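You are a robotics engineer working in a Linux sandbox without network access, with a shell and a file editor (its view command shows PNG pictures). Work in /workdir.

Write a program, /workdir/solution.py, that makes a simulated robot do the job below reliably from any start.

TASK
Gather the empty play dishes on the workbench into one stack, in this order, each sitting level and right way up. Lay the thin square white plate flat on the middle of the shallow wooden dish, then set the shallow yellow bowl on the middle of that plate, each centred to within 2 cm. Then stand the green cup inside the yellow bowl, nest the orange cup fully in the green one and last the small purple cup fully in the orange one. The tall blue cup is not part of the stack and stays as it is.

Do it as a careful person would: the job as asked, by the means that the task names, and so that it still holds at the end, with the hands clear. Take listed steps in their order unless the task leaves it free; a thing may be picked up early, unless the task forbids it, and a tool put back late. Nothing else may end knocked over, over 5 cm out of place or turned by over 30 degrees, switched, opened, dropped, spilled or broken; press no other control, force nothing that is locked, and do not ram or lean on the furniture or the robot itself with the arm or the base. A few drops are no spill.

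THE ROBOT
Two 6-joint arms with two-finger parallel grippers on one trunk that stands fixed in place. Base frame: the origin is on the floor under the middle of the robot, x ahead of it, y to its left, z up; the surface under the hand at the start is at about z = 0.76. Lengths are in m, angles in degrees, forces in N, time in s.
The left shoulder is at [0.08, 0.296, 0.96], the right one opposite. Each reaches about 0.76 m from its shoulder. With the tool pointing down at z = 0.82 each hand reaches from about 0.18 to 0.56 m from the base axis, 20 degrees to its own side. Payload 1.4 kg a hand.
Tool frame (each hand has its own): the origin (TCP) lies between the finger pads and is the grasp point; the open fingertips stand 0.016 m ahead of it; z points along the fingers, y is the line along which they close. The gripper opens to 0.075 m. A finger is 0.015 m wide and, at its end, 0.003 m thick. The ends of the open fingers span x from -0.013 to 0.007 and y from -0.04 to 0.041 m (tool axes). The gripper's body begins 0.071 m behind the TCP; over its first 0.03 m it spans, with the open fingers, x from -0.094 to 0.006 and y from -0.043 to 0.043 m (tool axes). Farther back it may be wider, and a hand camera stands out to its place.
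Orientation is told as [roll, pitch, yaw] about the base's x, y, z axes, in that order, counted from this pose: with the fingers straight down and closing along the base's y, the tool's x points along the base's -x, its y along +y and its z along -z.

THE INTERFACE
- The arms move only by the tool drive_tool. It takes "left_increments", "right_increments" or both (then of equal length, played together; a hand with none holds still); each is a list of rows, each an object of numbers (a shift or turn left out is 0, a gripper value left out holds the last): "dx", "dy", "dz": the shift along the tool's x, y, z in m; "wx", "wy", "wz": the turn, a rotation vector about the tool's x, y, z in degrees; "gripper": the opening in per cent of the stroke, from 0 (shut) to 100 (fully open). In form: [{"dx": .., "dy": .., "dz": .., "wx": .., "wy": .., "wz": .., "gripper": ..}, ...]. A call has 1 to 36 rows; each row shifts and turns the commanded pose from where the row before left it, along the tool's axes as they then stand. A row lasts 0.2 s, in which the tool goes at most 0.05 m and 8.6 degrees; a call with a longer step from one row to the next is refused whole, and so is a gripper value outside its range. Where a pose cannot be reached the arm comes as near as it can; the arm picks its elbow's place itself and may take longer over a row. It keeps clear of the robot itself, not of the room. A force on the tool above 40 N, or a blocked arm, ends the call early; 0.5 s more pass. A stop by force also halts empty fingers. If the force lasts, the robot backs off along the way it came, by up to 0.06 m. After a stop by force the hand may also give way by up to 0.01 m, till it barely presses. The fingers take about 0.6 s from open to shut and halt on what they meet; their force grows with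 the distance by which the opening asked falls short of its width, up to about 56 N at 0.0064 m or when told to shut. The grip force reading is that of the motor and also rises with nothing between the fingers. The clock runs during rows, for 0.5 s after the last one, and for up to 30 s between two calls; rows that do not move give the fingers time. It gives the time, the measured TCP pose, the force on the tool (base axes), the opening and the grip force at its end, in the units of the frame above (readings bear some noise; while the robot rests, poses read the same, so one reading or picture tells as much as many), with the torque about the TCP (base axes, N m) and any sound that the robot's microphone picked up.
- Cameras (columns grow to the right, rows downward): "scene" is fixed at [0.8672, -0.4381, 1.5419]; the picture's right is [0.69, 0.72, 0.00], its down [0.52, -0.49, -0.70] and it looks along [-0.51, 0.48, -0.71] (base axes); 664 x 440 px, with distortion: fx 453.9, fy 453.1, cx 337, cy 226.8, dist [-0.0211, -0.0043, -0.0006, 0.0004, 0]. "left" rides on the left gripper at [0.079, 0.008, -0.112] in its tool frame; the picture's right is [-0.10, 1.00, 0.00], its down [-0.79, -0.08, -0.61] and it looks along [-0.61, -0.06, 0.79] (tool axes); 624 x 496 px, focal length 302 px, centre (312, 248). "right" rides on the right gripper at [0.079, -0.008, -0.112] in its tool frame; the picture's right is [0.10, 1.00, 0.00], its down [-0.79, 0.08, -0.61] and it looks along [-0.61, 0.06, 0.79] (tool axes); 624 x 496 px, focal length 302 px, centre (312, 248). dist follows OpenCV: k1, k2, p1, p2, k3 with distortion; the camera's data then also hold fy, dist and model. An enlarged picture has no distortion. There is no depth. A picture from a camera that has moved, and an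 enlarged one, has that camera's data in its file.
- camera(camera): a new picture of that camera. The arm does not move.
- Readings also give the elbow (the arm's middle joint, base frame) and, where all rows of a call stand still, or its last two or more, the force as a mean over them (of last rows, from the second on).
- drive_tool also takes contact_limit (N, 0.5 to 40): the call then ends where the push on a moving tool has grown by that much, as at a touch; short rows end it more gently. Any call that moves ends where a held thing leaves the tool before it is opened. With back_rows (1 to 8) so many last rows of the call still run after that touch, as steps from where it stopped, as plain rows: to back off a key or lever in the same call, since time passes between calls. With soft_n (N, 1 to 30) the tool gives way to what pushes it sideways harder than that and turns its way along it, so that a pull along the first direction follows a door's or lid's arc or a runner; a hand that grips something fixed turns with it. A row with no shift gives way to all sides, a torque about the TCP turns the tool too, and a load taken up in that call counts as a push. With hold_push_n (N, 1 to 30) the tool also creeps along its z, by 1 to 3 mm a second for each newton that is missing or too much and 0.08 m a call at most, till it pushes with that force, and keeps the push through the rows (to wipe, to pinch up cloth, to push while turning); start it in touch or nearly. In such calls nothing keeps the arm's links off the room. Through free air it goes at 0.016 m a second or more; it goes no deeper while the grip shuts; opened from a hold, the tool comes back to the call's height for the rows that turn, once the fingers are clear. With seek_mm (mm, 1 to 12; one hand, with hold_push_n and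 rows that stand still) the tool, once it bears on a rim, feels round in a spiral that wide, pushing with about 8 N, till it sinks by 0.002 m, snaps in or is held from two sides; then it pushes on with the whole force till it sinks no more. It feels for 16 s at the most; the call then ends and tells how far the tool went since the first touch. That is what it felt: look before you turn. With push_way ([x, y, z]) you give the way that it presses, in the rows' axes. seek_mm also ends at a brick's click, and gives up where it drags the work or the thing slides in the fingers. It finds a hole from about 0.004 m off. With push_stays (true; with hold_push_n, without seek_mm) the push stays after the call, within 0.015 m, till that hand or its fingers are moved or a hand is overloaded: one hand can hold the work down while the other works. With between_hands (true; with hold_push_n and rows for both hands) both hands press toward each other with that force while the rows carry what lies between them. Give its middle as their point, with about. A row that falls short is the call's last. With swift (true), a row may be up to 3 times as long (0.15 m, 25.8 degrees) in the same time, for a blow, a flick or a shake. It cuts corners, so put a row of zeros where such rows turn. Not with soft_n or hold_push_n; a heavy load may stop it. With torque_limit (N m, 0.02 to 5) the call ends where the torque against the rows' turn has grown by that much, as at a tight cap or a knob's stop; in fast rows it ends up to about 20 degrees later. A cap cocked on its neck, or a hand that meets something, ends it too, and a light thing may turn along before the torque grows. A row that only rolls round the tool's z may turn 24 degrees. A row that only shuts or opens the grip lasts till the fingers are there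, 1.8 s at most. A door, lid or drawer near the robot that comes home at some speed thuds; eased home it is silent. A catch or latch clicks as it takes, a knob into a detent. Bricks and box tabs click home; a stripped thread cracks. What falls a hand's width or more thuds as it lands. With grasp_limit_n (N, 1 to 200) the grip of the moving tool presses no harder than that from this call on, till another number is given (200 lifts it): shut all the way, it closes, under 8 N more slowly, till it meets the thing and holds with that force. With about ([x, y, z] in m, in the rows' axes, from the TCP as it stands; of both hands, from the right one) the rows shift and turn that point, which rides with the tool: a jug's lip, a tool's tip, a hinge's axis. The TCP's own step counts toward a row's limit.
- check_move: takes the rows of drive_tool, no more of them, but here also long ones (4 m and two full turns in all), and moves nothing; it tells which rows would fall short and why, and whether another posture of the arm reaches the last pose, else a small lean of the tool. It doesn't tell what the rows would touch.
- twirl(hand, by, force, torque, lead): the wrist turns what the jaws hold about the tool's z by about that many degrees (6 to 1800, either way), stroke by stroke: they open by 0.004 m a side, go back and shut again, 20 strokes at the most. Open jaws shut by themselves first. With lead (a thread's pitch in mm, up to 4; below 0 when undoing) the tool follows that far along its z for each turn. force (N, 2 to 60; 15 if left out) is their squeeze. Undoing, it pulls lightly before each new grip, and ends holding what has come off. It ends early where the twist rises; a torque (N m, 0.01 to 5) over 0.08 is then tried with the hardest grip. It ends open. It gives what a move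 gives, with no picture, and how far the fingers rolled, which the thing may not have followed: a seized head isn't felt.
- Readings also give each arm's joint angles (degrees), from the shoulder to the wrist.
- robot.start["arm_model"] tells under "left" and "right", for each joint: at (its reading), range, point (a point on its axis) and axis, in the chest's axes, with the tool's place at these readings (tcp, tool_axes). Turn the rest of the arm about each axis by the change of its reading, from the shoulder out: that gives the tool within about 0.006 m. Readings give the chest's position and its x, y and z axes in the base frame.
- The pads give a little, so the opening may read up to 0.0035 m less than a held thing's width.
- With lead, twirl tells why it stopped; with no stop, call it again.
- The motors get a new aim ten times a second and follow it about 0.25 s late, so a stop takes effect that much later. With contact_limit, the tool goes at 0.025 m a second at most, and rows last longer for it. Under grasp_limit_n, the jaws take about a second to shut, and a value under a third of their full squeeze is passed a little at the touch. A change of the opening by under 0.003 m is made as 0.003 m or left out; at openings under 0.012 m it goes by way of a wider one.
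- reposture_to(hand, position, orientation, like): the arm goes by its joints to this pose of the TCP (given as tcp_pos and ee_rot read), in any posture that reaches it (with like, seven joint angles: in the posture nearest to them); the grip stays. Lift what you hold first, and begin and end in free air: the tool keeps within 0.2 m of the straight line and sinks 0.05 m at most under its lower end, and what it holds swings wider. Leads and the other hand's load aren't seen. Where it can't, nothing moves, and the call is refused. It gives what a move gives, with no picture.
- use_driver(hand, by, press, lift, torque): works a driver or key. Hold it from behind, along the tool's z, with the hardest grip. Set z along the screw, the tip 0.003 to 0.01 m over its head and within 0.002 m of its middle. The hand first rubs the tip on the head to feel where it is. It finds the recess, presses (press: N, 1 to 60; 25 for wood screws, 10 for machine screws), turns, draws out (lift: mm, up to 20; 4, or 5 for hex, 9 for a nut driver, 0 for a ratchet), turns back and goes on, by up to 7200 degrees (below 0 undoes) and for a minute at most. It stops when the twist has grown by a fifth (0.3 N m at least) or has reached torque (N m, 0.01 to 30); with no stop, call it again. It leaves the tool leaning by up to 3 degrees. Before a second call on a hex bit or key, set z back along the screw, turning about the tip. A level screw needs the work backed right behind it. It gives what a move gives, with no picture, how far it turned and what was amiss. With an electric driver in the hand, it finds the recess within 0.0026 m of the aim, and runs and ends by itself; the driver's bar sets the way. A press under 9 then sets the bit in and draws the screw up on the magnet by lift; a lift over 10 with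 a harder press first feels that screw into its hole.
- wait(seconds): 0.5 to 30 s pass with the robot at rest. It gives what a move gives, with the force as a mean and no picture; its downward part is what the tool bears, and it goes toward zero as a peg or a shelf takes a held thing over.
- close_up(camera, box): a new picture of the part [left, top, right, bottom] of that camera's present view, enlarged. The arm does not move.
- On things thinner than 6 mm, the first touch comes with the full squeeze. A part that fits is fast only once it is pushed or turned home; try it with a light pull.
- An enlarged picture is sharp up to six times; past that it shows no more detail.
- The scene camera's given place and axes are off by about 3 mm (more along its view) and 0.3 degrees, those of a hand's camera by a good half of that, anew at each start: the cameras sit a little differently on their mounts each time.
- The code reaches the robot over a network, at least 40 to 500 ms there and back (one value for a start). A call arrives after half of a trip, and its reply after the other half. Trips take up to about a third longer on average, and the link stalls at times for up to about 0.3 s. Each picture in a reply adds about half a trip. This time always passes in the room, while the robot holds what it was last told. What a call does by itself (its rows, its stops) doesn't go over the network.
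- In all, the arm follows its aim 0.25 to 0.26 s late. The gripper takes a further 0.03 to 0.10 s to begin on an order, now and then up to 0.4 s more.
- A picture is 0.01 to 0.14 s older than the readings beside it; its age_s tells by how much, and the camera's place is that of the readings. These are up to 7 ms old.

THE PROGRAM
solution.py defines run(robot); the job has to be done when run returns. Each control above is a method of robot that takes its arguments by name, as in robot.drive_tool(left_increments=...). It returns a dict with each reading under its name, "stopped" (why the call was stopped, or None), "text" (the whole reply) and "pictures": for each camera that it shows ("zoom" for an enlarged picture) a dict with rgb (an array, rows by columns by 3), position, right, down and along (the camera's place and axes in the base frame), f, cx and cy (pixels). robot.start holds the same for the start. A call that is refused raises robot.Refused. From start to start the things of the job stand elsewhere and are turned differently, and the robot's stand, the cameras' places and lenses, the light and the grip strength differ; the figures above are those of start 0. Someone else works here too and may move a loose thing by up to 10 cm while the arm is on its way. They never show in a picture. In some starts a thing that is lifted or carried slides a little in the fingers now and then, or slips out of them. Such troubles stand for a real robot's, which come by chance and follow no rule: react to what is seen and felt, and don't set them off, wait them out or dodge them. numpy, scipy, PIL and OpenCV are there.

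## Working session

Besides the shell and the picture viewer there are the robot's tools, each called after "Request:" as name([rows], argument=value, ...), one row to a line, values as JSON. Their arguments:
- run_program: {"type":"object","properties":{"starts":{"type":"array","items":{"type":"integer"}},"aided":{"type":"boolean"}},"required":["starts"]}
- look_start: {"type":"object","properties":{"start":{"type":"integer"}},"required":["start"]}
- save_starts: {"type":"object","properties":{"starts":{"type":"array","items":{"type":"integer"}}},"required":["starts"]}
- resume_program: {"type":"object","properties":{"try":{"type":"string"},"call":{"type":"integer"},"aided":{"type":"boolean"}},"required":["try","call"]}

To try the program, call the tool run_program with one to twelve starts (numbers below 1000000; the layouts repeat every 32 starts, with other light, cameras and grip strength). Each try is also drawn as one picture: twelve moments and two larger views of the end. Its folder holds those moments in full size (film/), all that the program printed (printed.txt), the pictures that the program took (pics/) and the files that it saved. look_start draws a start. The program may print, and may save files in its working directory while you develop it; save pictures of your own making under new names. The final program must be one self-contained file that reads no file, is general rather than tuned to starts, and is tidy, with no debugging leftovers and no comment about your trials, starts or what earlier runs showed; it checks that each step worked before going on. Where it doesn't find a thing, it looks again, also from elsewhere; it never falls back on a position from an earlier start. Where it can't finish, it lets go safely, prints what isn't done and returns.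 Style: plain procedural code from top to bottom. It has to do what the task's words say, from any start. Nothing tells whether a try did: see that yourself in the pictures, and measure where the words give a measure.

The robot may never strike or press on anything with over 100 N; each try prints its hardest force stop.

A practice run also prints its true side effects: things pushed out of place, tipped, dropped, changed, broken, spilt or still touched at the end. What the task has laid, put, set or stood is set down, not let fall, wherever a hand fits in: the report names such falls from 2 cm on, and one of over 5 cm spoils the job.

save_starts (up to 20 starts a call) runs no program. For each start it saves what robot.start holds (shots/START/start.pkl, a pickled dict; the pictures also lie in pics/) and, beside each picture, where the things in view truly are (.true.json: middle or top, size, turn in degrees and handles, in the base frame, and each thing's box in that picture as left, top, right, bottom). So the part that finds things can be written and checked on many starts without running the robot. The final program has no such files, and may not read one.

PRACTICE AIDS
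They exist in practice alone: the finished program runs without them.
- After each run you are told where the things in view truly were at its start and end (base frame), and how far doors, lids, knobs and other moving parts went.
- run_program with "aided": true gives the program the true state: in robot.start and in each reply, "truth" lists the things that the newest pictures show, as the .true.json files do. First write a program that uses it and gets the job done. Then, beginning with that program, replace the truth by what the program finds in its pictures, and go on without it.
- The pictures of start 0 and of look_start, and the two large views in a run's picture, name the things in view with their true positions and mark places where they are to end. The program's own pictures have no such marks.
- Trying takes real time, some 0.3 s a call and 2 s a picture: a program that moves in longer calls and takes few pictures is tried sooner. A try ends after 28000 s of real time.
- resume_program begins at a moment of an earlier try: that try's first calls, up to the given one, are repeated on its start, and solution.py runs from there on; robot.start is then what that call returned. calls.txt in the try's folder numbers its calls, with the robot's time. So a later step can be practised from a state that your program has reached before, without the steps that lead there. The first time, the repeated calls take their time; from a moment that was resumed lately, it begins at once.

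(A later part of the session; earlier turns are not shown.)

```bash
cd /workdir/dev; ls; wc -l p*.py; cat p1_head.py p2_vision.py
```

```text
build.sh
col.py
common.py
ed.py
f.png
fing.py
g.png
hook.py
hs.py
kin.py
l.png
lg.sh
lib0.py
p1_head.py
p2_vision.py
p3_arm.py
p4_look.py
p5_steps.py
p6_main.py
reach.py
reach2.py
scene0.png
scene1.png
scene2.png
scene3.png
show.py
st.sh
t1.py
t10.py
t11.py
t12.py
t13.py
t14.py
t15.py
t16.py
t2.py
t3.py
t4.py
t5.py
t6.py
t7.py
t8.py
t9.py
vis1.py
x1.py
z.png
zoomfit.py
  125 p1_head.py
  299 p2_vision.py
  225 p3_arm.py
  137 p4_look.py
  382 p5_steps.py
  151 p6_main.py
 1319 total
"""Stack the play dishes: plate on the wooden dish, bowl on the plate, then the three cups."""
from types import SimpleNamespace

import cv2
import numpy as np
from scipy.spatial.transform import Rotation

# Lengths are in m.  A pose is a pair (position, rotation matrix) in the base frame.
# A piece's own frame has its origin in the middle of its underside, with z up.
UP = np.array([0.0, 0.0, 1.0])
BENCH = 0.76
PLATE_HALF, PLATE_THICK = 0.045, 0.004
DISH_RIM, DISH_HEIGHT, DISH_FLOOR = 0.063, 0.012, 0.004
WALL, FLOOR = 0.002, 0.004
BOX_HEIGHT = 0.092
# The vessels: rim radius, foot radius and height, and their number of flat sides.
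ROUND = {"bowl": (0.0525, 0.0363, 0.041), "green": (0.0399, 0.0355, 0.060),
         "orange": (0.0347, 0.0307, 0.056), "purple": (0.0293, 0.0255, 0.052),
         "blue": (0.037, 0.028, 0.100)}
SIDES = {"bowl": 20, "green": 16, "orange": 16, "purple": 16, "blue": 16}
# Lowest hue, highest hue and least saturation, once the bench's wood is balanced to WOOD.
HUES = {"bowl": (35, 58, 0.64), "green": (70, 150, 0.40), "orange": (-6, 23, 0.66),
        "purple": (245, 335, 0.28), "blue": (205, 255, 0.2), "box": (100, 205, 0.07),
        "dish": (23, 41, 0.3)}
WOOD = np.array([1.0, 0.745, 0.47])
SQUARE = np.array([[1.0, 1, 0], [-1, 1, 0], [-1, -1, 0], [1, -1, 0]])
ORDER = ["dish", "plate", "bowl", "green", "orange", "purple"]
# Height of each piece's underside in the finished stack.
SEATS = dict(zip(ORDER, BENCH + np.cumsum([0, DISH_FLOOR, PLATE_THICK, 2 * FLOOR, FLOOR, FLOOR])))
NESTED = ("orange", "purple")
AREA = (0.1, 0.8, -0.75, 0.75)
MOST_TRIES = 7
# The effort (see there) beyond which a hand leaves the stacking of a vessel to the other one.
RELAY = 5.0
# A place on the bench that both hands reach with ease.
MIDDLE = np.array([0.38, 0, BENCH]), np.eye(3)

# The arms: shoulder places, link lengths and joint ranges (degrees).
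SHOULDERS = {"left": np.array([0.06, 0.3, 0.96]), "right": np.array([0.06, -0.3, 0.96])}
SHOULDER, UPPER_ARM, FOREARM, WRIST, HAND, HAND_OFFSET = 0.02, 0.264, 0.2522, 0.0741, 0.166, 0.0443
ELBOW_OFFSET = 13.76
LOWEST = np.array([-120.0, -85, 28, -87, -87, -116])
HIGHEST = np.array([120.0, 116, 172, 87, 87, 116])
FRICTION = np.array([0.13, 0.7, 0.3, 0.2, 0.25, 0.25])
DOWN = np.diag([-1.0, 1.0, -1.0])
STROKE, TIP, PINCH_OPENING, LAY_OPENING = 0.075, 0.016, 0.03, 0.05
# Cuts through a finger, from its tip back: z, least x, greatest x and thickness (tool axes).
FINGER = [(0.016, -0.005, 0.007, 0.003), (-0.008, -0.019, 0.007, 0.007), (-0.035, -0.04, 0.007, 0.016),
          (-0.05, -0.065, 0.007, 0.022), (-0.075, -0.094, 0.007, 0.022)]


class Trouble(Exception):
    """A step did not go as it should."""


# ---------------------------------------------------------------- geometry

def unit(v):
    return v / np.maximum(np.linalg.norm(v, axis=-1, keepdims=True), 1e-9)


def turn(rotvec):
    return Rotation.from_rotvec(rotvec).as_matrix()


def rotvec_of(R):
    return Rotation.from_matrix(R).as_rotvec()


def degrees_between(Ra, Rb):
    return np.degrees(np.linalg.norm(rotvec_of(Ra.T @ Rb)))


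def compose(a, b):
    return a[0] + a[1] @ b[0], a[1] @ b[1]


def shifted(pose, shift):
    return pose[0] + shift, pose[1]


def inverse(a):
    return -a[1].T @ a[0], a[1].T


def placed(pose, points):
    return pose[0] + points @ pose[1].T


def upright(x, y, z, yaw=0.0):
    return np.array([x, y, z], float), turn(yaw * UP)


def yaw_of(R):
    return np.arctan2(R[1, 0] - R[0, 1], R[0, 0] + R[1, 1])


def tilt_of(R):
    return np.degrees(np.arccos(np.clip(R[2, 2], -1, 1)))


def levelling(axis, way=UP):
    """The smallest rotation that makes this axis point up, or another way."""
    return turn(unit(np.cross(axis, way)) * np.arccos(np.clip(axis @ way, -1, 1)))


def ring(count):
    angles = np.arange(count) * 2 * np.pi / count
    return np.stack([np.cos(angles), np.sin(angles), 0 * angles], 1)


def corners(kind):
    """Corner points of a piece in its own frame, the upper ones first."""
    if kind == "plate":
        return np.vstack([PLATE_HALF * SQUARE + PLATE_THICK * UP, PLATE_HALF * SQUARE])
    if kind == "dish":
        arc = np.radians([0, 30, 60, 90])
        quarter = DISH_RIM - 0.019 + 0.019 * np.stack([np.cos(arc), np.sin(arc)], 1)
        quarter = np.c_[quarter, np.zeros(4)]
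        rim = np.vstack([quarter @ turn(k * np.pi / 2 * UP).T for k in range(4)])
        return np.vstack([rim + (DISH_HEIGHT - 0.001) * UP, rim])
    rim, foot, height = ROUND[kind]
    return np.vstack([rim * ring(SIDES[kind]) + height * UP, foot * ring(SIDES[kind])])


# ---------------------------------------------------------------- pictures

def colour_gain(picture, otherwise):
    """Gains of the colour channels that give the bench's wood its usual colour."""
    image = cv2.blur(picture["rgb"].astype(np.float32) / 255, (5, 5))
    wood = (abs(cv2.cvtColor(image, cv2.COLOR_RGB2HSV) - [31, 0.54, 0.58]) < [8, 0.16, 0.33]).all(2)
    if wood.mean() < 0.08:
        return otherwise
    return WOOD / np.median(image[wood] / image[wood][:, :1], 0)


def make_view(picture, gain):
    """A picture as a colour-balanced pinhole view."""
    rgb, f = picture["rgb"], picture["f"]
    if "dist" in picture:
        lens = np.array([[f, 0, picture["cx"]], [0, picture.get("fy", f), picture["cy"]], [0, 0, 1]])
        ideal = np.array([[f, 0, picture["cx"]], [0, f, picture["cy"]], [0, 0, 1]])
        rgb = cv2.undistort(rgb, lens, np.array(picture["dist"], float), None, ideal)
    image = cv2.GaussianBlur((rgb * gain / 255).astype(np.float32), (0, 0), 0.8)
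    axes = np.array([picture["right"], picture["down"], picture["along"]], float)
    return {"pos": np.array(picture["position"], float), "axes": Rotation.from_matrix(axes).as_matrix(),
            "f": f, "centre": np.array([picture["cx"], picture["cy"]]) - 0.5, "image": image,
            "hsv": cv2.cvtColor(image, cv2.COLOR_RGB2HSV), "free": np.ones(image.shape[:2], np.float32)}


def project(view, points):
    local = (points - view["pos"]) @ view["axes"].T
    return view["centre"] + view["f"] * local[..., :2] / np.maximum(local[..., 2:], 0.01)


def sample(image, pixels):
    """Interpolated image values at an array of pixels; zero outside the picture."""
    grid = pixels.reshape(-1, pixels.shape[-2], 2).astype(np.float32)
    values = cv2.remap(image, grid[..., 0], grid[..., 1], cv2.INTER_LINEAR)
    return values.reshape(pixels.shape[:-1] + image.shape[2:])


def colour_mask(view, kind):
    hue, saturation, value = cv2.split(view["hsv"])
    if kind == "plate":
        pale = saturation < np.clip(0.7 - 0.55 * value, 0.33, 0.44)
        mask = pale & (value > 0.2) & ((saturation < 0.15) | (hue < 90))
    else:
        low, high, least = HUES[kind]
        off = abs((hue - (low + high) / 2 + 180) % 360 - 180)
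        mask = (off < (high - low) / 2) & (saturation > least) & (value > 0.03)
    return mask.astype(np.float32)


def hidden(view, points, others):
    """Which points lie behind one of the other pieces, given as (kind, pose), or deep in the
    bowl, whose glow changes their colour."""
    result = np.zeros(len(points), bool)
    for kind, (p, R) in others:
        start, ray = (points - p) @ R, (view["pos"] - points) @ R
        if kind == "plate":
            t = (PLATE_THICK / 2 - start[:, 2]) / (ray[:, 2] + 1e-9)
            hit = start + t[:, None] * ray
            result |= (t > 0.005) & (t < 1) & (abs(hit[:, :2]).max(1) < PLATE_HALF + 0.003)
        elif kind in ROUND:
            rim, foot, height = ROUND[kind]
            flare = (rim - foot) / height
            radius = foot + 0.0005 + flare * start[:, 2]
            a = (ray[:, :2] ** 2).sum(1) - (flare * ray[:, 2]) ** 2 + 1e-12
            b = (start[:, :2] * ray[:, :2]).sum(1) - radius * flare * ray[:, 2]
            square = b * b - a * ((start[:, :2] ** 2).sum(1) - radius ** 2)
            for sign in (1, -1):
                t = (-b + sign * np.sqrt(np.maximum(square, 0))) / a
                z = start[:, 2] + t * ray[:, 2]
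                result |= (square > 0) & (t > 0) & (t < 1) & (z > -0.001) & (z < height + 0.001)
            floor = start - start[:, 2:] / (ray[:, 2:] + 1e-9) * ray
            result |= (start[:, 2] < -0.003) & (ray[:, 2] > 0) & (np.hypot(*floor[:, :2].T) < foot)
            if kind == "bowl":
                result |= (abs(start[:, 2] - 0.016) < 0.014) & (np.hypot(*start[:, :2].T) < radius + 0.003)
    return result


def outline(view, kind, pose, others):
    """Visible sample points on a piece's edges, with their outward directions in the picture,
    the width in pixels of the bright rim band (zero on the silhouette) and their weights."""
    local = corners(kind)
    n = len(local) // 2
    points = placed(pose, local)
    if kind == "plate" and unit(view["pos"] - pose[0]) @ pose[1][:, 2] > 0.38:
        points = points[:n]
    hull = cv2.convexHull(project(view, points).astype(np.float32), returnPoints=False)[:, 0]
    pairs = [] if kind == "dish" else list(zip(hull, np.roll(hull, -1)))
    edges = [(points[a], points[b], 0.0, 1.0 if kind == "plate" or max(a, b) < n else 0.4) for a, b in pairs]
    if kind != "plate" and (view["pos"] - points[0]) @ pose[1][:, 2] > 0.01:
        band = 0.0035 if kind == "dish" else WALL
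        middle = points if kind == "dish" else placed(pose, local - WALL / 2 * np.vstack([ring(n), ring(n)]))
        edges += [(middle[a], middle[(a + 1) % n], band, 1.0) for a in range(n)
                  if (a, (a + 1) % n) not in pairs and ((a + 1) % n, a) not in pairs]
    rows = []
    for a, b, band, weight in edges:
        along = np.diff(project(view, np.array([a, b])), axis=0)[0]
        count = int(np.clip(np.linalg.norm(along) / 4, 1, 60))
        normal = unit(np.array([along[1], -along[0]]))
        across = band * unit(np.cross(b - a, pose[1][:, 2]))
        width = abs((project(view, a + across) - project(view, a)) @ normal)
        for t in (np.arange(count) + 0.5) / count:
            rows.append([*(a + t * (b - a)), *normal, max(width, 1.5) if band else 0, weight, weight / (1 + count / 10)])
    rows = np.array(rows)
    seen = sample(view["free"], project(view, rows[None, :, :3]))[0] > 0.99
    rows = rows[seen & ~hidden(view, rows[:, :3], others)]
    return rows[:, :3], rows[:, 3:5], rows[:, 5], rows[:, 6:].T, len(rows) / len(seen)


def find_edges(view, mask, pixels, normals, widths, reach, by_colour):
    """How far along its normal each sample's edge lies, and whether one was found."""
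    steps = np.arange(-reach, reach + 0.01, 0.5)

    def profile(image, shift):
        offsets = steps[None, :] + np.reshape(shift, (-1, 1))
        return sample(image, pixels[:, None] + offsets[..., None] * normals[:, None])

    image = view["image"]
    inside = sum(profile(mask, -k) for k in (1.5, 3, 4.5)) / 3
    outside = sum(profile(mask, k) for k in (1.5, 3, 4.5)) / 3
    if by_colour:
        score = inside - outside - 0.3
    else:
        before, after = profile(image, -0.9), profile(image, 0.9)
        change = np.linalg.norm(after - before, axis=2) / (np.linalg.norm(after + before, axis=2) + 0.1)
        belongs = np.maximum(inside, profile(mask, -8))
        score = 4 * np.sqrt(change) * (belongs > 0.3) * (1 - 0.5 * outside) - 0.4
    light = np.log(image.sum(2) + 0.08)
    side = widths / 2 + 1.2
    crest = (profile(light, -widths / 5) + profile(light, widths / 5)) / 2
    falls = np.array([crest - profile(light, -side), crest - profile(light, side)])
    ridge = np.sqrt(np.maximum(falls, 0)).sum(0) * (profile(mask, 0) + inside + outside > 0.5) - 0.22
    score = np.where(widths[:, None] > 0, ridge, score)
    score = cv2.GaussianBlur(score, (5, 1), 1.0, borderType=cv2.BORDER_REPLICATE)
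    best = np.argmax(score * (1 - 0.4 * (steps / reach) ** 2), 1)
    rows, at = np.arange(len(pixels)), np.clip(best, 1, len(steps) - 2)
    left, peak, right = score[rows, at - 1], score[rows, at], score[rows, at + 1]
    shift = np.clip((right - left) / np.maximum(2 * (2 * peak - left - right), 1e-6), -1, 1)
    return steps[at] + 0.5 * shift, (peak > 0) & (best == at)


def refine(view, kind, pose, prior, spread, others, stages):
    """Fit a pose to the picture's edges.  spread holds the six deviations (base axes) expected
    from the prior pose.  Returns the pose, the share of edge points that agree and the share seen."""
    mask = colour_mask(view, kind)
    p, R = pose
    agree = seen = 0.0
    for reach, by_colour in stages:
        points, normals, widths, (weights, trust), seen = outline(view, kind, (p, R), others)
        if len(points) < 10:
            return (p, R), 0.0, seen
        offsets, found = find_edges(view, mask, project(view, points), normals, widths, reach, by_colour)
        local = (points - view["pos"]) @ view["axes"].T
        depth = local[:, 2:]
        slope = (np.c_[normals, -(normals * local[:, :2]).sum(1) / depth[:, 0]] * view["f"] / depth) @ view["axes"]
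        jacobian = np.c_[slope, np.cross(points - p, slope), widths == 0]
        drift = np.r_[p - prior[0], rotvec_of(R @ prior[1].T), 0]
        step = np.zeros(7)
        for scale in (1, 0.5, 0.3, 0.25, 0.25):
            w = found * trust / (1 + ((offsets - jacobian @ step) / max(0.6, scale * reach)) ** 2)
            normal = jacobian.T @ (jacobian * w[:, None]) + np.diag(spread ** -2.0)
            step = np.linalg.solve(normal, jacobian.T @ (w * offsets) - drift / spread ** 2)
        p, R = p + step[:3], turn(step[3:6]) @ R
        misfit = (offsets - jacobian @ step) / max(1.2, 0.0007 * view["f"] / depth.mean())
        agree = np.average(found / (1 + misfit ** 4), weights=weights)
    return (p, R), agree, seen


def fit(view, kind, prior, spread, others=(), start=None):
    """The pose of a piece near the prior (or near start), with the two shares of refine."""
    shift, rise, lean, spin = spread
    spread = np.array([shift, shift, rise, *np.radians([lean, lean, spin]), 0.4])
    pose = start or prior
    size = view["f"] / np.linalg.norm(pose[0] - view["pos"])
    reach = float(np.clip(round(0.007 * size), 4, 22))
    coarse = [(reach, True), (reach, True), (max(4, reach // 2), True), (max(4, reach // 3), True)]
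    fine = [(max(3, reach // 3), False), (3, False), (3, False), (2.5, False)]
    pose = refine(view, kind, pose, prior, spread, others, coarse)[0]
    results = []
    for phase in np.arange(3) * 2 * np.pi / 3 / SIDES[kind] if kind in ROUND else [0.0]:
        spun = turn(phase * UP)
        results.append(refine(view, kind, (pose[0], pose[1] @ spun), (prior[0], prior[1] @ spun),
                              spread, others, fine))
    return max(results, key=lambda result: result[1])


def best_fit(view, kind, prior, spread, others, starts):
    return max((fit(view, kind, prior, spread, others, start) for start in [prior] + starts), key=lambda r: r[1])


def best_of(scores, poses, count, apart=0.03):
    """The best few poses that lie well apart."""
    picks = []
    places = np.array([pose[0] for pose in poses])
    scores = np.array(scores, float)
    while len(picks) < count and scores.max() > 0:
        i = scores.argmax()
        picks.append((poses[i], scores[i]))
        scores[np.linalg.norm(places - places[i], axis=1) < apart] = 0
    return picks


def search_colour(view, kind, z, area, rotations, count):
    """Places at height z within area (x, x, y, y) where a piece's silhouette matches its colour."""
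    mask = colour_mask(view, kind) * view["free"]
    local = corners(kind)
    x, y = np.meshgrid(np.arange(area[0], area[1], 0.004), np.arange(area[2], area[3], 0.004))
    grid = np.stack([x, y, z + 0 * x], -1)
    filled = sample(cv2.blur(mask, (9, 9)), project(view, grid + rotations[0] @ local.mean(0)))
    grid = grid[filled > 0.15][:30000]
    if not len(grid):
        return []
    scores = []
    for R in rotations:
        pixels = project(view, grid[:, None] + local @ R.T)
        centre = pixels.mean(1, keepdims=True)
        if kind == "plate":
            rim = np.concatenate([pixels[:, :4] * t + np.roll(pixels[:, :4], 1, 1) * (1 - t)
                                  for t in (0, 0.25, 0.5, 0.75)], 1)
        else:
            rim = np.take_along_axis(pixels, np.argmax(pixels @ ring(14)[:, :2].T, 1)[..., None], 1)
        rings = ((0.4, 0.3), (0.7, 0.35), (0.88, 0.35), (1.15, -0.5), (1.35, -0.5))
        scores.append(sum(w * sample(mask, centre + k * (rim - centre)).mean(1) for k, w in rings))
    poses = [(p, rotations[i]) for p, i in zip(grid, np.argmax(scores, 0))]
    return best_of(np.max(scores, 0), poses, count)


def search_across(view, group, others, reach, count):
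    """Poses for the first of a group of pieces, (kind, pose), that shift the group's outlines onto
    their colours: as if the pieces had been shifted, and as if the camera had been turned."""
    p, R = group[0][1]
    distance = np.linalg.norm(p - view["pos"])
    ray = (p - view["pos"]) / distance
    across = unit(np.cross(ray, view["axes"][1]))
    a, b = np.meshgrid(*[np.arange(-reach, reach, 0.002)] * 2)
    shifts = a.reshape(-1, 1) * across + b.reshape(-1, 1) * np.cross(ray, across)
    turns = turn(np.cross(ray, shifts) / distance)
    scores = np.zeros(len(shifts))
    for kind, pose in group:
        points, normals, widths, _, _ = outline(view, kind, pose, [other for other in others if other[0] != kind])
        if (widths == 0).any():
            mask = cv2.blur(colour_mask(view, kind), (3, 3))
            pixels = project(view, view["pos"] + np.einsum("kij,nj->kni", turns, points[widths == 0] - view["pos"]))
            step = 0.003 * view["f"] / distance * normals[widths == 0]
            contrast = (sample(mask, pixels - step) - sample(mask, pixels + step)) * sample(view["free"], pixels)
            scores += contrast.sum(1) / (len(points) + 30)
    picks = best_of(scores, list(zip(p + shifts, turns @ R)), count, 0.008)
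    return [pose for pose, _ in picks] + [(pose[0], R) for pose, _ in picks[:1]]


def search_dish(view, area, count):
    """Places on the bench where four bright ridges on wood form the dish's square."""
    cell = 0.002
    x, y = np.meshgrid(np.arange(area[0] - 0.1, area[1] + 0.1, cell), np.arange(area[2] - 0.1, area[3] + 0.1, cell))
    pixels = project(view, np.stack([x, y, BENCH + DISH_HEIGHT + 0 * x], -1))
    light = np.log(sample(cv2.GaussianBlur(view["image"].sum(2), (0, 0), 0.5), pixels) + 0.08)
    light = cv2.GaussianBlur(light, (0, 0), 0.8)
    wood = cv2.erode(sample(colour_mask(view, "dish") * view["free"], pixels), np.ones((3, 3)))
    xx, xy, yy = (cv2.Sobel(light, cv2.CV_32F, i, 2 - i) / 4 for i in (2, 1, 0))
    yaws = np.radians(np.arange(0, 90, 3))
    scores = []
    for yaw in yaws:
        sides = []
        for k in range(4):
            c, s = np.cos(yaw + k * np.pi / 2), np.sin(yaw + k * np.pi / 2)
            ridge = np.clip(-(c * c * xx + 2 * c * s * xy + s * s * yy) / 0.025, -0.2, 1) * wood
            total = np.zeros_like(ridge)
            for t in np.linspace(-0.045, 0.045, 12):
                dx, dy = round((DISH_RIM * c - t * s) / cell), round((DISH_RIM * s + t * c) / cell)
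                total += np.roll(ridge, (-dy, -dx), (0, 1))
            sides.append(total / 12)
        scores.append(np.sort(sides, 0)[:3].mean(0))
    score, yaw = np.max(scores, 0), yaws[np.argmax(scores, 0)]
    keep = (score > 0.1) & (score == cv2.dilate(score, np.ones((5, 5))))
    keep &= (x > area[0]) & (x < area[1]) & (y > area[2]) & (y < area[3])
    poses = [upright(a, b, BENCH, c) for a, b, c in zip(x[keep], y[keep], yaw[keep])]
    return best_of(score[keep], poses, count) if poses else []


def search(view, kind, z, area, count=1):
    """Candidate poses, with scores, of a piece that stands level at height z."""
    if kind == "dish":
        return search_dish(view, area, count)
    yaws = np.radians(np.arange(0, 90, 10)) if kind == "plate" else [0.0]
    return search_colour(view, kind, z, area, [turn(yaw * UP) for yaw in yaws], count)


def find_box(view, near):
    """The teal box next to a place, as a block (pose, half sizes), or None."""
    mask = cv2.morphologyEx(colour_mask(view, "box") * (1 - colour_mask(view, "green")),
                            cv2.MORPH_CLOSE, np.ones((7, 7)))
    x, y = np.meshgrid(near[0] + np.arange(-0.32, 0.32, 0.01), near[1] + np.arange(-0.32, 0.32, 0.01))
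    top = sample(mask, project(view, np.stack([x, y, BENCH + BOX_HEIGHT + 0 * x], -1))) > 0.5
    count, labels = cv2.connectedComponents(cv2.morphologyEx(top.astype(np.uint8), cv2.MORPH_OPEN, np.ones((5, 5))))
    parts = [np.stack([x[labels == i], y[labels == i]], 1) for i in range(1, count)]
    if not parts:
        return None
    part = max(parts, key=lambda part: len(part) / np.linalg.norm(part.mean(0) - near[:2]) ** 2)
    middle, size, angle = cv2.minAreaRect(part.astype(np.float32))
    return upright(*middle, BENCH, np.radians(angle)), np.r_[np.array(size) / 2 + 0.015, BOX_HEIGHT]
```

```bash
cd /workdir/dev; cat p3_arm.py p4_look.py
```

```text
# ---------------------------------------------------------------- the arms

def joints_for(hand, p, R):
    """Joint angles for one or many tool poses; the arm comes out straight where it is too short."""
    x, z = R[..., 0], R[..., 2]
    wrist = p - HAND_OFFSET * x - HAND * z - SHOULDERS[hand]
    swing = np.arctan2(wrist[..., 1], wrist[..., 0])
    out = np.stack([np.cos(swing), np.sin(swing), 0 * swing], -1)
    pitch = np.arctan2(-(z * out).sum(-1), -z[..., 2]) + np.pi
    far = (wrist * out).sum(-1) - SHOULDER - WRIST * np.sin(pitch)
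    high = wrist[..., 2] - WRIST * np.cos(pitch)
    cosine = (far ** 2 + high ** 2 - UPPER_ARM ** 2 - FOREARM ** 2) / (2 * UPPER_ARM * FOREARM)
    bend = np.arccos(np.clip(cosine, -1, np.cos(np.radians(LOWEST[2] - ELBOW_OFFSET))))
    lift = np.arctan2(far, high) - np.arctan2(FOREARM * np.sin(bend), UPPER_ARM + FOREARM * np.cos(bend))
    elbow = bend + np.radians(ELBOW_OFFSET)
    sway = np.arcsin(np.clip((z * np.cross(UP, out)).sum(-1), -1, 1))
    unrolled = np.cos(pitch)[..., None] * out - np.sin(pitch)[..., None] * UP
    roll = np.arctan2((np.cross(unrolled, x) * z).sum(-1), (unrolled * x).sum(-1))
    return np.degrees(np.stack([swing, lift, elbow, pitch - lift - elbow, sway, roll], -1))


def arm_at(hand, joints):
    """The tool's pose at these joint angles, and the places of shoulder, elbow and the two wrist joints."""
    swing, lift, elbow, flex, sway, roll = np.moveaxis(np.radians(joints)[..., None], -2, 0)
    out = np.concatenate([np.cos(swing), np.sin(swing), 0 * swing], -1)

    def way(angle):
        return np.sin(angle) * out + np.cos(angle) * UP

    pitch = lift + elbow + flex
    links = np.cumsum([SHOULDERS[hand] + SHOULDER * out, UPPER_ARM * way(lift),
                       FOREARM * way(lift + elbow - np.radians(ELBOW_OFFSET)), WRIST * way(pitch)], 0)
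    z = np.cos(sway) * way(pitch) + np.sin(sway) * np.cross(UP, out)
    x = np.cos(roll) * way(pitch + np.pi / 2) + np.sin(roll) * np.cross(z, way(pitch + np.pi / 2))
    return (links[3] + HAND_OFFSET * x + HAND * z, np.stack([x, np.cross(z, x), z], -1)), links


def arm_balls(hand, p, R, opening):
    """Centres and radii of balls that fill the fingers, the hand with its camera and the forearm."""
    finger = [(0.001, 0.0015, 0.011, 0.006), (-0.002, 0.0025, 0.0, 0.009), (-0.008, 0.004, -0.015, 0.014),
              (-0.004, 0.008, -0.035, 0.012), (-0.028, 0.008, -0.035, 0.012), (-0.005, 0.011, -0.058, 0.014),
              (-0.035, 0.011, -0.058, 0.014), (-0.06, 0.011, -0.06, 0.014), (-0.082, 0.011, -0.068, 0.014)]
    balls = [(x, side * (opening / 2 + y), z, r) for side in (1, -1) for x, y, z, r in finger]
    balls += [(x, y, -0.09, 0.021) for x in (-0.075, -0.044, -0.013) for y in (-0.027, 0.027)]
    balls += [(-0.044, 0, -0.125, 0.036), (-0.044, 0, -0.166, 0.045),
              (0.01, 0, -0.125, 0.015), (0.045, 0, -0.125, 0.015), (0.085, 0, -0.12, 0.025)]
    balls = np.array(balls)
    _, elbow, wrist, _ = arm_at(hand, joints_for(hand, p, R))[1]
    forearm = [wrist + t * (elbow - wrist) for t in (0, 0.2, 0.4, 0.6, 0.8, 1)]
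    centres = [p[..., None, :] + np.einsum("...ij,nj->...ni", R, balls[:, :3]), np.stack(forearm, -2)]
    return np.concatenate(centres, -2), np.r_[balls[:, 3], [0.045] * len(forearm)]


def gaps(job, centres, radii, ignore=()):
    """The least distance of these balls from the bench, the robot's stand, the box and the pieces."""
    solids = [(kind in ROUND, pose, corners(kind).max(0)) for kind, pose in job.things.items() if kind not in ignore]
    solids += [(False, upright(0.03, 0, BENCH), np.array([0.11, 0.445, 0.085]))]
    solids += [(True, upright(x, y, BENCH), np.array([0.05, 0.05, 0.23])) for x, y, _ in SHOULDERS.values()]
    solids += [(False, *job.box)] if job.box else []
    nearest = centres[..., 2] - BENCH + 0.005
    for is_round, (p, R), size in solids:
        local = (centres - p) @ R
        if is_round:
            aside = np.maximum(np.linalg.norm(local[..., :2], axis=-1) - size[0], 0)
        else:
            aside = np.linalg.norm(np.maximum(abs(local[..., :2]) - size[:2], 0), axis=-1)
        nearest = np.minimum(nearest, np.hypot(aside, np.maximum(abs(local[..., 2] - size[2] / 2) - size[2] / 2, 0)))
    return (nearest - radii).min(-1)


def effort(job, hand, pose, opening, ignore=()):
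    """How awkward tool poses are: 0 for easy ones, 1000 or more for those that won't do.
    Ways of holding the hand that were already tried on the present piece count against them."""
    joints = joints_for(hand, *as_read(job, hand, pose))
    room = np.minimum(joints - LOWEST, HIGHEST - joints) / [20, 20, 55, 24, 20, 25]
    gap = gaps(job, *arm_balls(hand, *pose, opening), ignore)
    strain = (np.clip(1 - room, 0, 1) ** 2 * [3, 3, 8, 6, 4, 3]).sum(-1) + 4 * np.clip(1 - gap / 0.035, 0, 1) ** 2
    strain += sum(np.exp(5 * ((pose[1] * R).sum((-1, -2)) - 3)) for R in job.tried[job.kind])
    return strain + 1000 * ((room < 0.12).any(-1) | (gap < 0.006))


def read_pose(job, hand):
    turned = Rotation.from_euler("xyz", job.now[hand + "_ee_rot"], degrees=True)
    return np.array(job.now[hand + "_tcp_pos"], float), turned.as_matrix() @ DOWN


def tool(job, hand):
    """The tool's pose: its reading, corrected by the error that the cameras last showed."""
    (p, R), (shift, lean) = read_pose(job, hand), job.error[hand]
    return p + shift, lean @ R


def as_read(job, hand, pose):
    """What the readings show when the tool truly is at this pose."""
    shift, lean = job.error[hand]
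    return pose[0] - shift, lean.T @ pose[1]


def correct(job, hand, true_pose):
    p, R = read_pose(job, hand)
    job.error[hand] = true_pose[0] - p, true_pose[1] @ R.T


def send(job, hand, rows, **options):
    job.active = hand
    try:
        reply = job.robot.drive_tool(**{hand + "_increments": rows}, **options)
    except job.robot.Refused as refusal:
        raise Trouble(f"a move of the {hand} arm was refused: {refusal}") from refusal
    job.now.update(reply)
    if reply["stopped"]:
        raise Trouble(f"the {hand} arm was stopped: {reply['stopped']}")


def drive(job, hand, poses, step, opening=None):
    """Move the tool through the poses in straight lines, by at most step in a row.  Friction leaves
    each joint behind its aim, so the aims lead the way by that much."""
    p, R = read_pose(job, hand)
    resting = joints_for(hand, p, R)
    aims = [resting + job.lead[hand]]
    for pose in poses:
        goal, facing = as_read(job, hand, pose)
        twist = rotvec_of(R.T @ facing)
        count = int(max(np.linalg.norm(goal - p) / step, np.linalg.norm(twist) / min(5 * step, 0.1))) + 1
        for t in np.arange(1, count + 1) / count:
            joints = joints_for(hand, p + t * (goal - p), R @ turn(t * twist))
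            moving = abs(joints - resting) > 0.1
            job.lead[hand] = np.where(moving, FRICTION * np.sign(joints - resting), job.lead[hand])
            resting = np.where(moving, joints, resting)
            aims.append(joints + job.lead[hand])
        p, R = goal, facing
    way = list(zip(*arm_at(hand, np.array(aims))[0]))
    rows = []
    for before, after in zip(way, way[1:]):
        move, turned = compose(inverse(before), after)
        values = np.r_[move, np.degrees(rotvec_of(turned))].tolist()
        rows.append(dict(zip(("dx", "dy", "dz", "wx", "wy", "wz"), values)))
    if opening is not None:
        rows[0]["gripper"] = 100 * opening / STROKE
    for first in range(0, len(rows), 35):
        last = min(first + 35, len(rows))
        send(job, hand, rows[first:last] + [{"dx": 0.0}])
        if np.linalg.norm(read_pose(job, hand)[0] - way[last][0]) > 0.04:
            raise Trouble(f"the {hand} arm cannot follow its way")


def reach(job, hand, pose, step=0.008, within=0.0015):
    """Go straight to a pose and make up for what the soft joints leave short."""
    for _ in range(5):
        p, R = tool(job, hand)
        if np.linalg.norm(p - pose[0]) < within and degrees_between(R, pose[1]) < 1.5:
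            return
        drive(job, hand, [pose], step)
    if np.linalg.norm(tool(job, hand)[0] - pose[0]) > max(0.006, within):
        raise Trouble(f"the {hand} arm falls short of its aim")


def touch_down(job, hand):
    """Sink until the soft arm is held up by what it carries."""
    for _ in range(4):
        goal = shifted(tool(job, hand), -0.009 * UP)
        drive(job, hand, [goal], 0.003)
        if tool(job, hand)[0][2] - goal[0][2] > 0.0045:
            job.lead[hand] = job.lead[hand] + joints_for(hand, *goal) - joints_for(hand, *tool(job, hand))
            return
    raise Trouble(f"the {hand} hand feels nothing under its load")


def grip(job, hand, *openings, force=200):
    rows = [{"gripper": 100 * opening / STROKE} for opening in openings]
    send(job, hand, rows + [{"dx": 0.0}], grasp_limit_n=force)


def release(job, *openings):
    """Ease the squeeze, so that the load doesn't spring away, and open the fingers."""
    hand = job.held.hand
    grip(job, hand, 0.0, force=12)
    grip(job, hand, 0.0, force=2)
    job.held = None
    grip(job, hand, *openings, force=2)


def travel(job, hand, goal, opening=None):
    """Go to a pose along an even change of the joints, high enough to clear everything.
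    A vessel in the hand stays level on the way."""
    shift, lean = job.error[hand]
    ends = read_pose(job, hand), as_read(job, hand, goal)
    first, last = (np.clip(joints_for(hand, *pose), LOWEST + 2, HIGHEST - 2) for pose in ends)
    count = int(max(abs(last - first).max() / 4, np.linalg.norm(ends[1][0] - ends[0][0]) / 0.015)) + 2
    p, R = arm_at(hand, np.linspace(first, last, count))[0]
    held = job.held if job.held is not None and job.held.hand == hand else None
    if held and held.kind != "plate":
        R = np.array([levelling(S @ held.pose[1][:, 2], lean.T @ UP) @ S for S in R])
    width = max(job.now[hand + "_opening"], opening or 0)
    clearance = 0.025 if held else 0.045
    ways = []
    for height in np.arange(p[:, 2].min(), 1.05, 0.01).tolist() or [0]:
        joints = joints_for(hand, np.c_[p[:, :2], np.maximum(p[:, 2], height)], R)
        places, facings = arm_at(hand, np.clip(joints, LOWEST + 2, HIGHEST - 2))[0]
        way = places + shift, lean @ facings
        gap = gaps(job, *arm_balls(hand, *way, width))
        if held:
            load = way[0][:, None] + np.einsum("kij,nj->kni", way[1], placed(held.pose, corners(held.kind)))
            gap = np.minimum(gap, gaps(job, load, 0.0))
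        ways.append((min(gap.min(), clearance), -height, way))
        if gap.min() >= clearance:
            break
    way = max(ways, key=lambda way: way[:2])[2]
    drive(job, hand, list(zip(*way)) + [goal], 0.018 if held else 0.025, opening)


def park(job, hand):
    """Take a hand up and to its own side, out of the way."""
    side = np.sign(SHOULDERS[hand][1])
    pose = arm_at(hand, np.array([side * 45.0, 0, 85, 70, 0, 0]))[0]
    if np.linalg.norm(tool(job, hand)[0] - pose[0]) > 0.04:
        travel(job, hand, pose)


def make_room(job, hand):
    for other in SHOULDERS:
        if other != hand:
            park(job, other)


# ---------------------------------------------------------------- looking

def cover(view, points, margin):
    """Mark what lies behind the hull of these points as not to be trusted."""
    if ((points - view["pos"]) @ view["axes"][2]).min() > 0.01:
        hull = cv2.convexHull(np.clip(project(view, points), -5000, 5000).astype(np.int32))
        cv2.fillConvexPoly(view["free"], hull, 0)
        cv2.polylines(view["free"], [hull], True, 0, 2 * margin)


def cover_hand(job, view, hand, margin):
    pose = tool(job, hand)
    half = job.now[hand + "_opening"] / 2
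    for side in (1, -1):
        cuts = [[(x, side * (half + y), z) for x in (low, high) for y in (0, thick)] for z, low, high, thick in FINGER]
        for near, far in zip(cuts, cuts[1:]):
            cover(view, placed(pose, np.array(near + far)), margin)
    body = [(x, y, z) for x in (-0.094, 0.007) for y in (-0.05, 0.05) for z in (-0.071, -0.1)]
    cover(view, placed(pose, np.array(body)), margin)


def hand_view(job, hand):
    """A new picture of a hand's camera."""
    job.now.update(job.robot.camera(camera=hand))
    picture = job.now["pictures"][hand]
    job.gain[hand] = colour_gain(picture, job.gain[hand])
    view = make_view(picture, job.gain[hand])
    shift, lean = job.error[hand]
    p = read_pose(job, hand)[0]
    view["pos"] = p + shift + lean @ (view["pos"] - p)
    view["axes"] = view["axes"] @ lean.T
    cover_hand(job, view, hand, 6)
    return view


def scene_view(job, around=None):
    """A new picture of the scene camera, enlarged around a place if one is given."""
    if around is None:
        job.now.update(job.robot.camera(camera="scene"))
        job.scene = view = make_view(job.now["pictures"]["scene"], job.gain["scene"])
    else:
        size = np.array(job.scene["free"].shape[::-1])
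        half = size / size[1] * 0.11 * job.scene["f"] / np.linalg.norm(around - job.scene["pos"])
        middle = np.clip(project(job.scene, around), half, size - half)
        job.now.update(job.robot.close_up(camera="scene", box=np.r_[middle - half, middle + half].astype(int).tolist()))
        view = make_view(job.now["pictures"]["zoom"], job.gain["scene"])
    for hand in SHOULDERS:
        cover_hand(job, view, hand, int(0.004 * view["f"]))
        centres, radii = arm_balls(hand, *tool(job, hand), 0.0)
        for centre, radius in zip(centres[18:], radii[18:]):
            cover(view, centre + radius * ring(12) @ view["axes"], int(0.004 * view["f"]))
    return view


def occluders(job, kind):
    others = {other: pose for other, pose in job.things.items() if other != kind}
    if job.held is not None and job.held.kind != kind:
        others[job.held.kind] = compose(tool(job, job.held.hand), job.held.pose)
    return list(others.items())


def near(p, distance):
    return p[0] - distance, p[0] + distance, p[1] - distance, p[1] + distance


def convincing(kind, agree, seen, least_seen=0.3):
    return seen > least_seen and agree > (0.45 if kind == "dish" else 0.55)


def check_hold(job, view):
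    """Measure where the held vessel sits in the fingers, in which it may have slid."""
    held = job.held
    hand_pose, others = tool(job, held.hand), occluders(job, held.kind)
    expected = compose(hand_pose, held.pose)
    pose, agree, seen = fit(view, held.kind, expected, (0.004, 0.004, 5, 10), others)
    if held.measured:
        firm = fit(view, held.kind, expected, (0.0004, 0.0004, 0.3, 0.5), others)
        if firm[1] > agree - 0.08:
            pose, agree, seen = firm
    if not convincing(held.kind, agree, seen, 0.2):
        raise Trouble(f"the {held.kind} is not in the fingers")
    held.pose, held.measured = compose(inverse(hand_pose), pose), True


def sight(job, hand, kind, wide):
    """Look at a standing piece with the hand's camera.  How it seems shifted and tilted tells
    how far the hand is from its reading."""
    view = hand_view(job, hand)
    if job.held is not None:
        check_hold(job, view)
    known, others = job.things[kind], occluders(job, kind)
    spread = (0.012, 0.012, 3, 5) if wide else (0.001, 0.003, 0.5, 0.5) if kind == "plate" else (0.004, 0.003, 1.5, 5)
    group = [(kind, known)] + [(other, pose) for other, pose in job.things.items()
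                               if other not in (kind, "dish") and np.linalg.norm((pose[0] - known[0])[:2]) < 0.03]
    starts = search_across(view, group, others, 0.04, 3) if wide else []
    pose, agree, seen = best_fit(view, kind, known, spread, others, starts)
    sure = convincing(kind, agree, seen) if wide else agree > 0.45 and seen > 0.15
    if not sure or np.linalg.norm(pose[0] - known[0]) > 0.04:
        raise Trouble(f"the {kind} is not where it was")
    if kind in ROUND:
        job.things[kind] = known = known[0], levelling(pose[1][:, 2], known[1][:, 2]) @ pose[1]
    correct(job, hand, compose(known, compose(inverse(pose), tool(job, hand))))


def pick_out(job, view, kind):
    """Search a whole picture for a piece that stands level where such a piece may stand."""
    places = [(BENCH + ROUND["blue"][2], AREA)] if kind == "plate" else []
    places += [(BENCH, AREA)]
    if kind != "dish" and "dish" in job.things:
        places += [(SEATS[kind], near(job.things["dish"][0], 0.04))]
    for z, area in places:
        for start, score in search(view, kind, z, area, 4):
            if score < 0.2:
                break
            close = scene_view(job, start[0] + 0.02 * UP) if view is job.scene else view
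            pose, agree, seen = fit(close, kind, start, (0.01, 0.001, 0.3, 15), occluders(job, kind))
            if convincing(kind, agree, seen, 0.4):
                return upright(*pose[0][:2], z, yaw_of(pose[1]))
    return None


def find(job, kind):
    """Search for a piece with the scene camera and then with the hands' cameras from several places."""
    job.things.pop(kind, None)
    pose = pick_out(job, job.scene, kind)
    for hand in SHOULDERS:
        for swing in (-40, -10, 25):
            if pose is None and job.held is None:
                make_room(job, hand)
                joints = np.array([swing * np.sign(SHOULDERS[hand][1]), 5, 82, 84, 0, 0])
                travel(job, hand, arm_at(hand, joints)[0], STROKE)
                pose = pick_out(job, hand_view(job, hand), kind)
    if pose is None:
        raise Trouble(f"the {kind} is not found")
    job.things[kind] = pose
```

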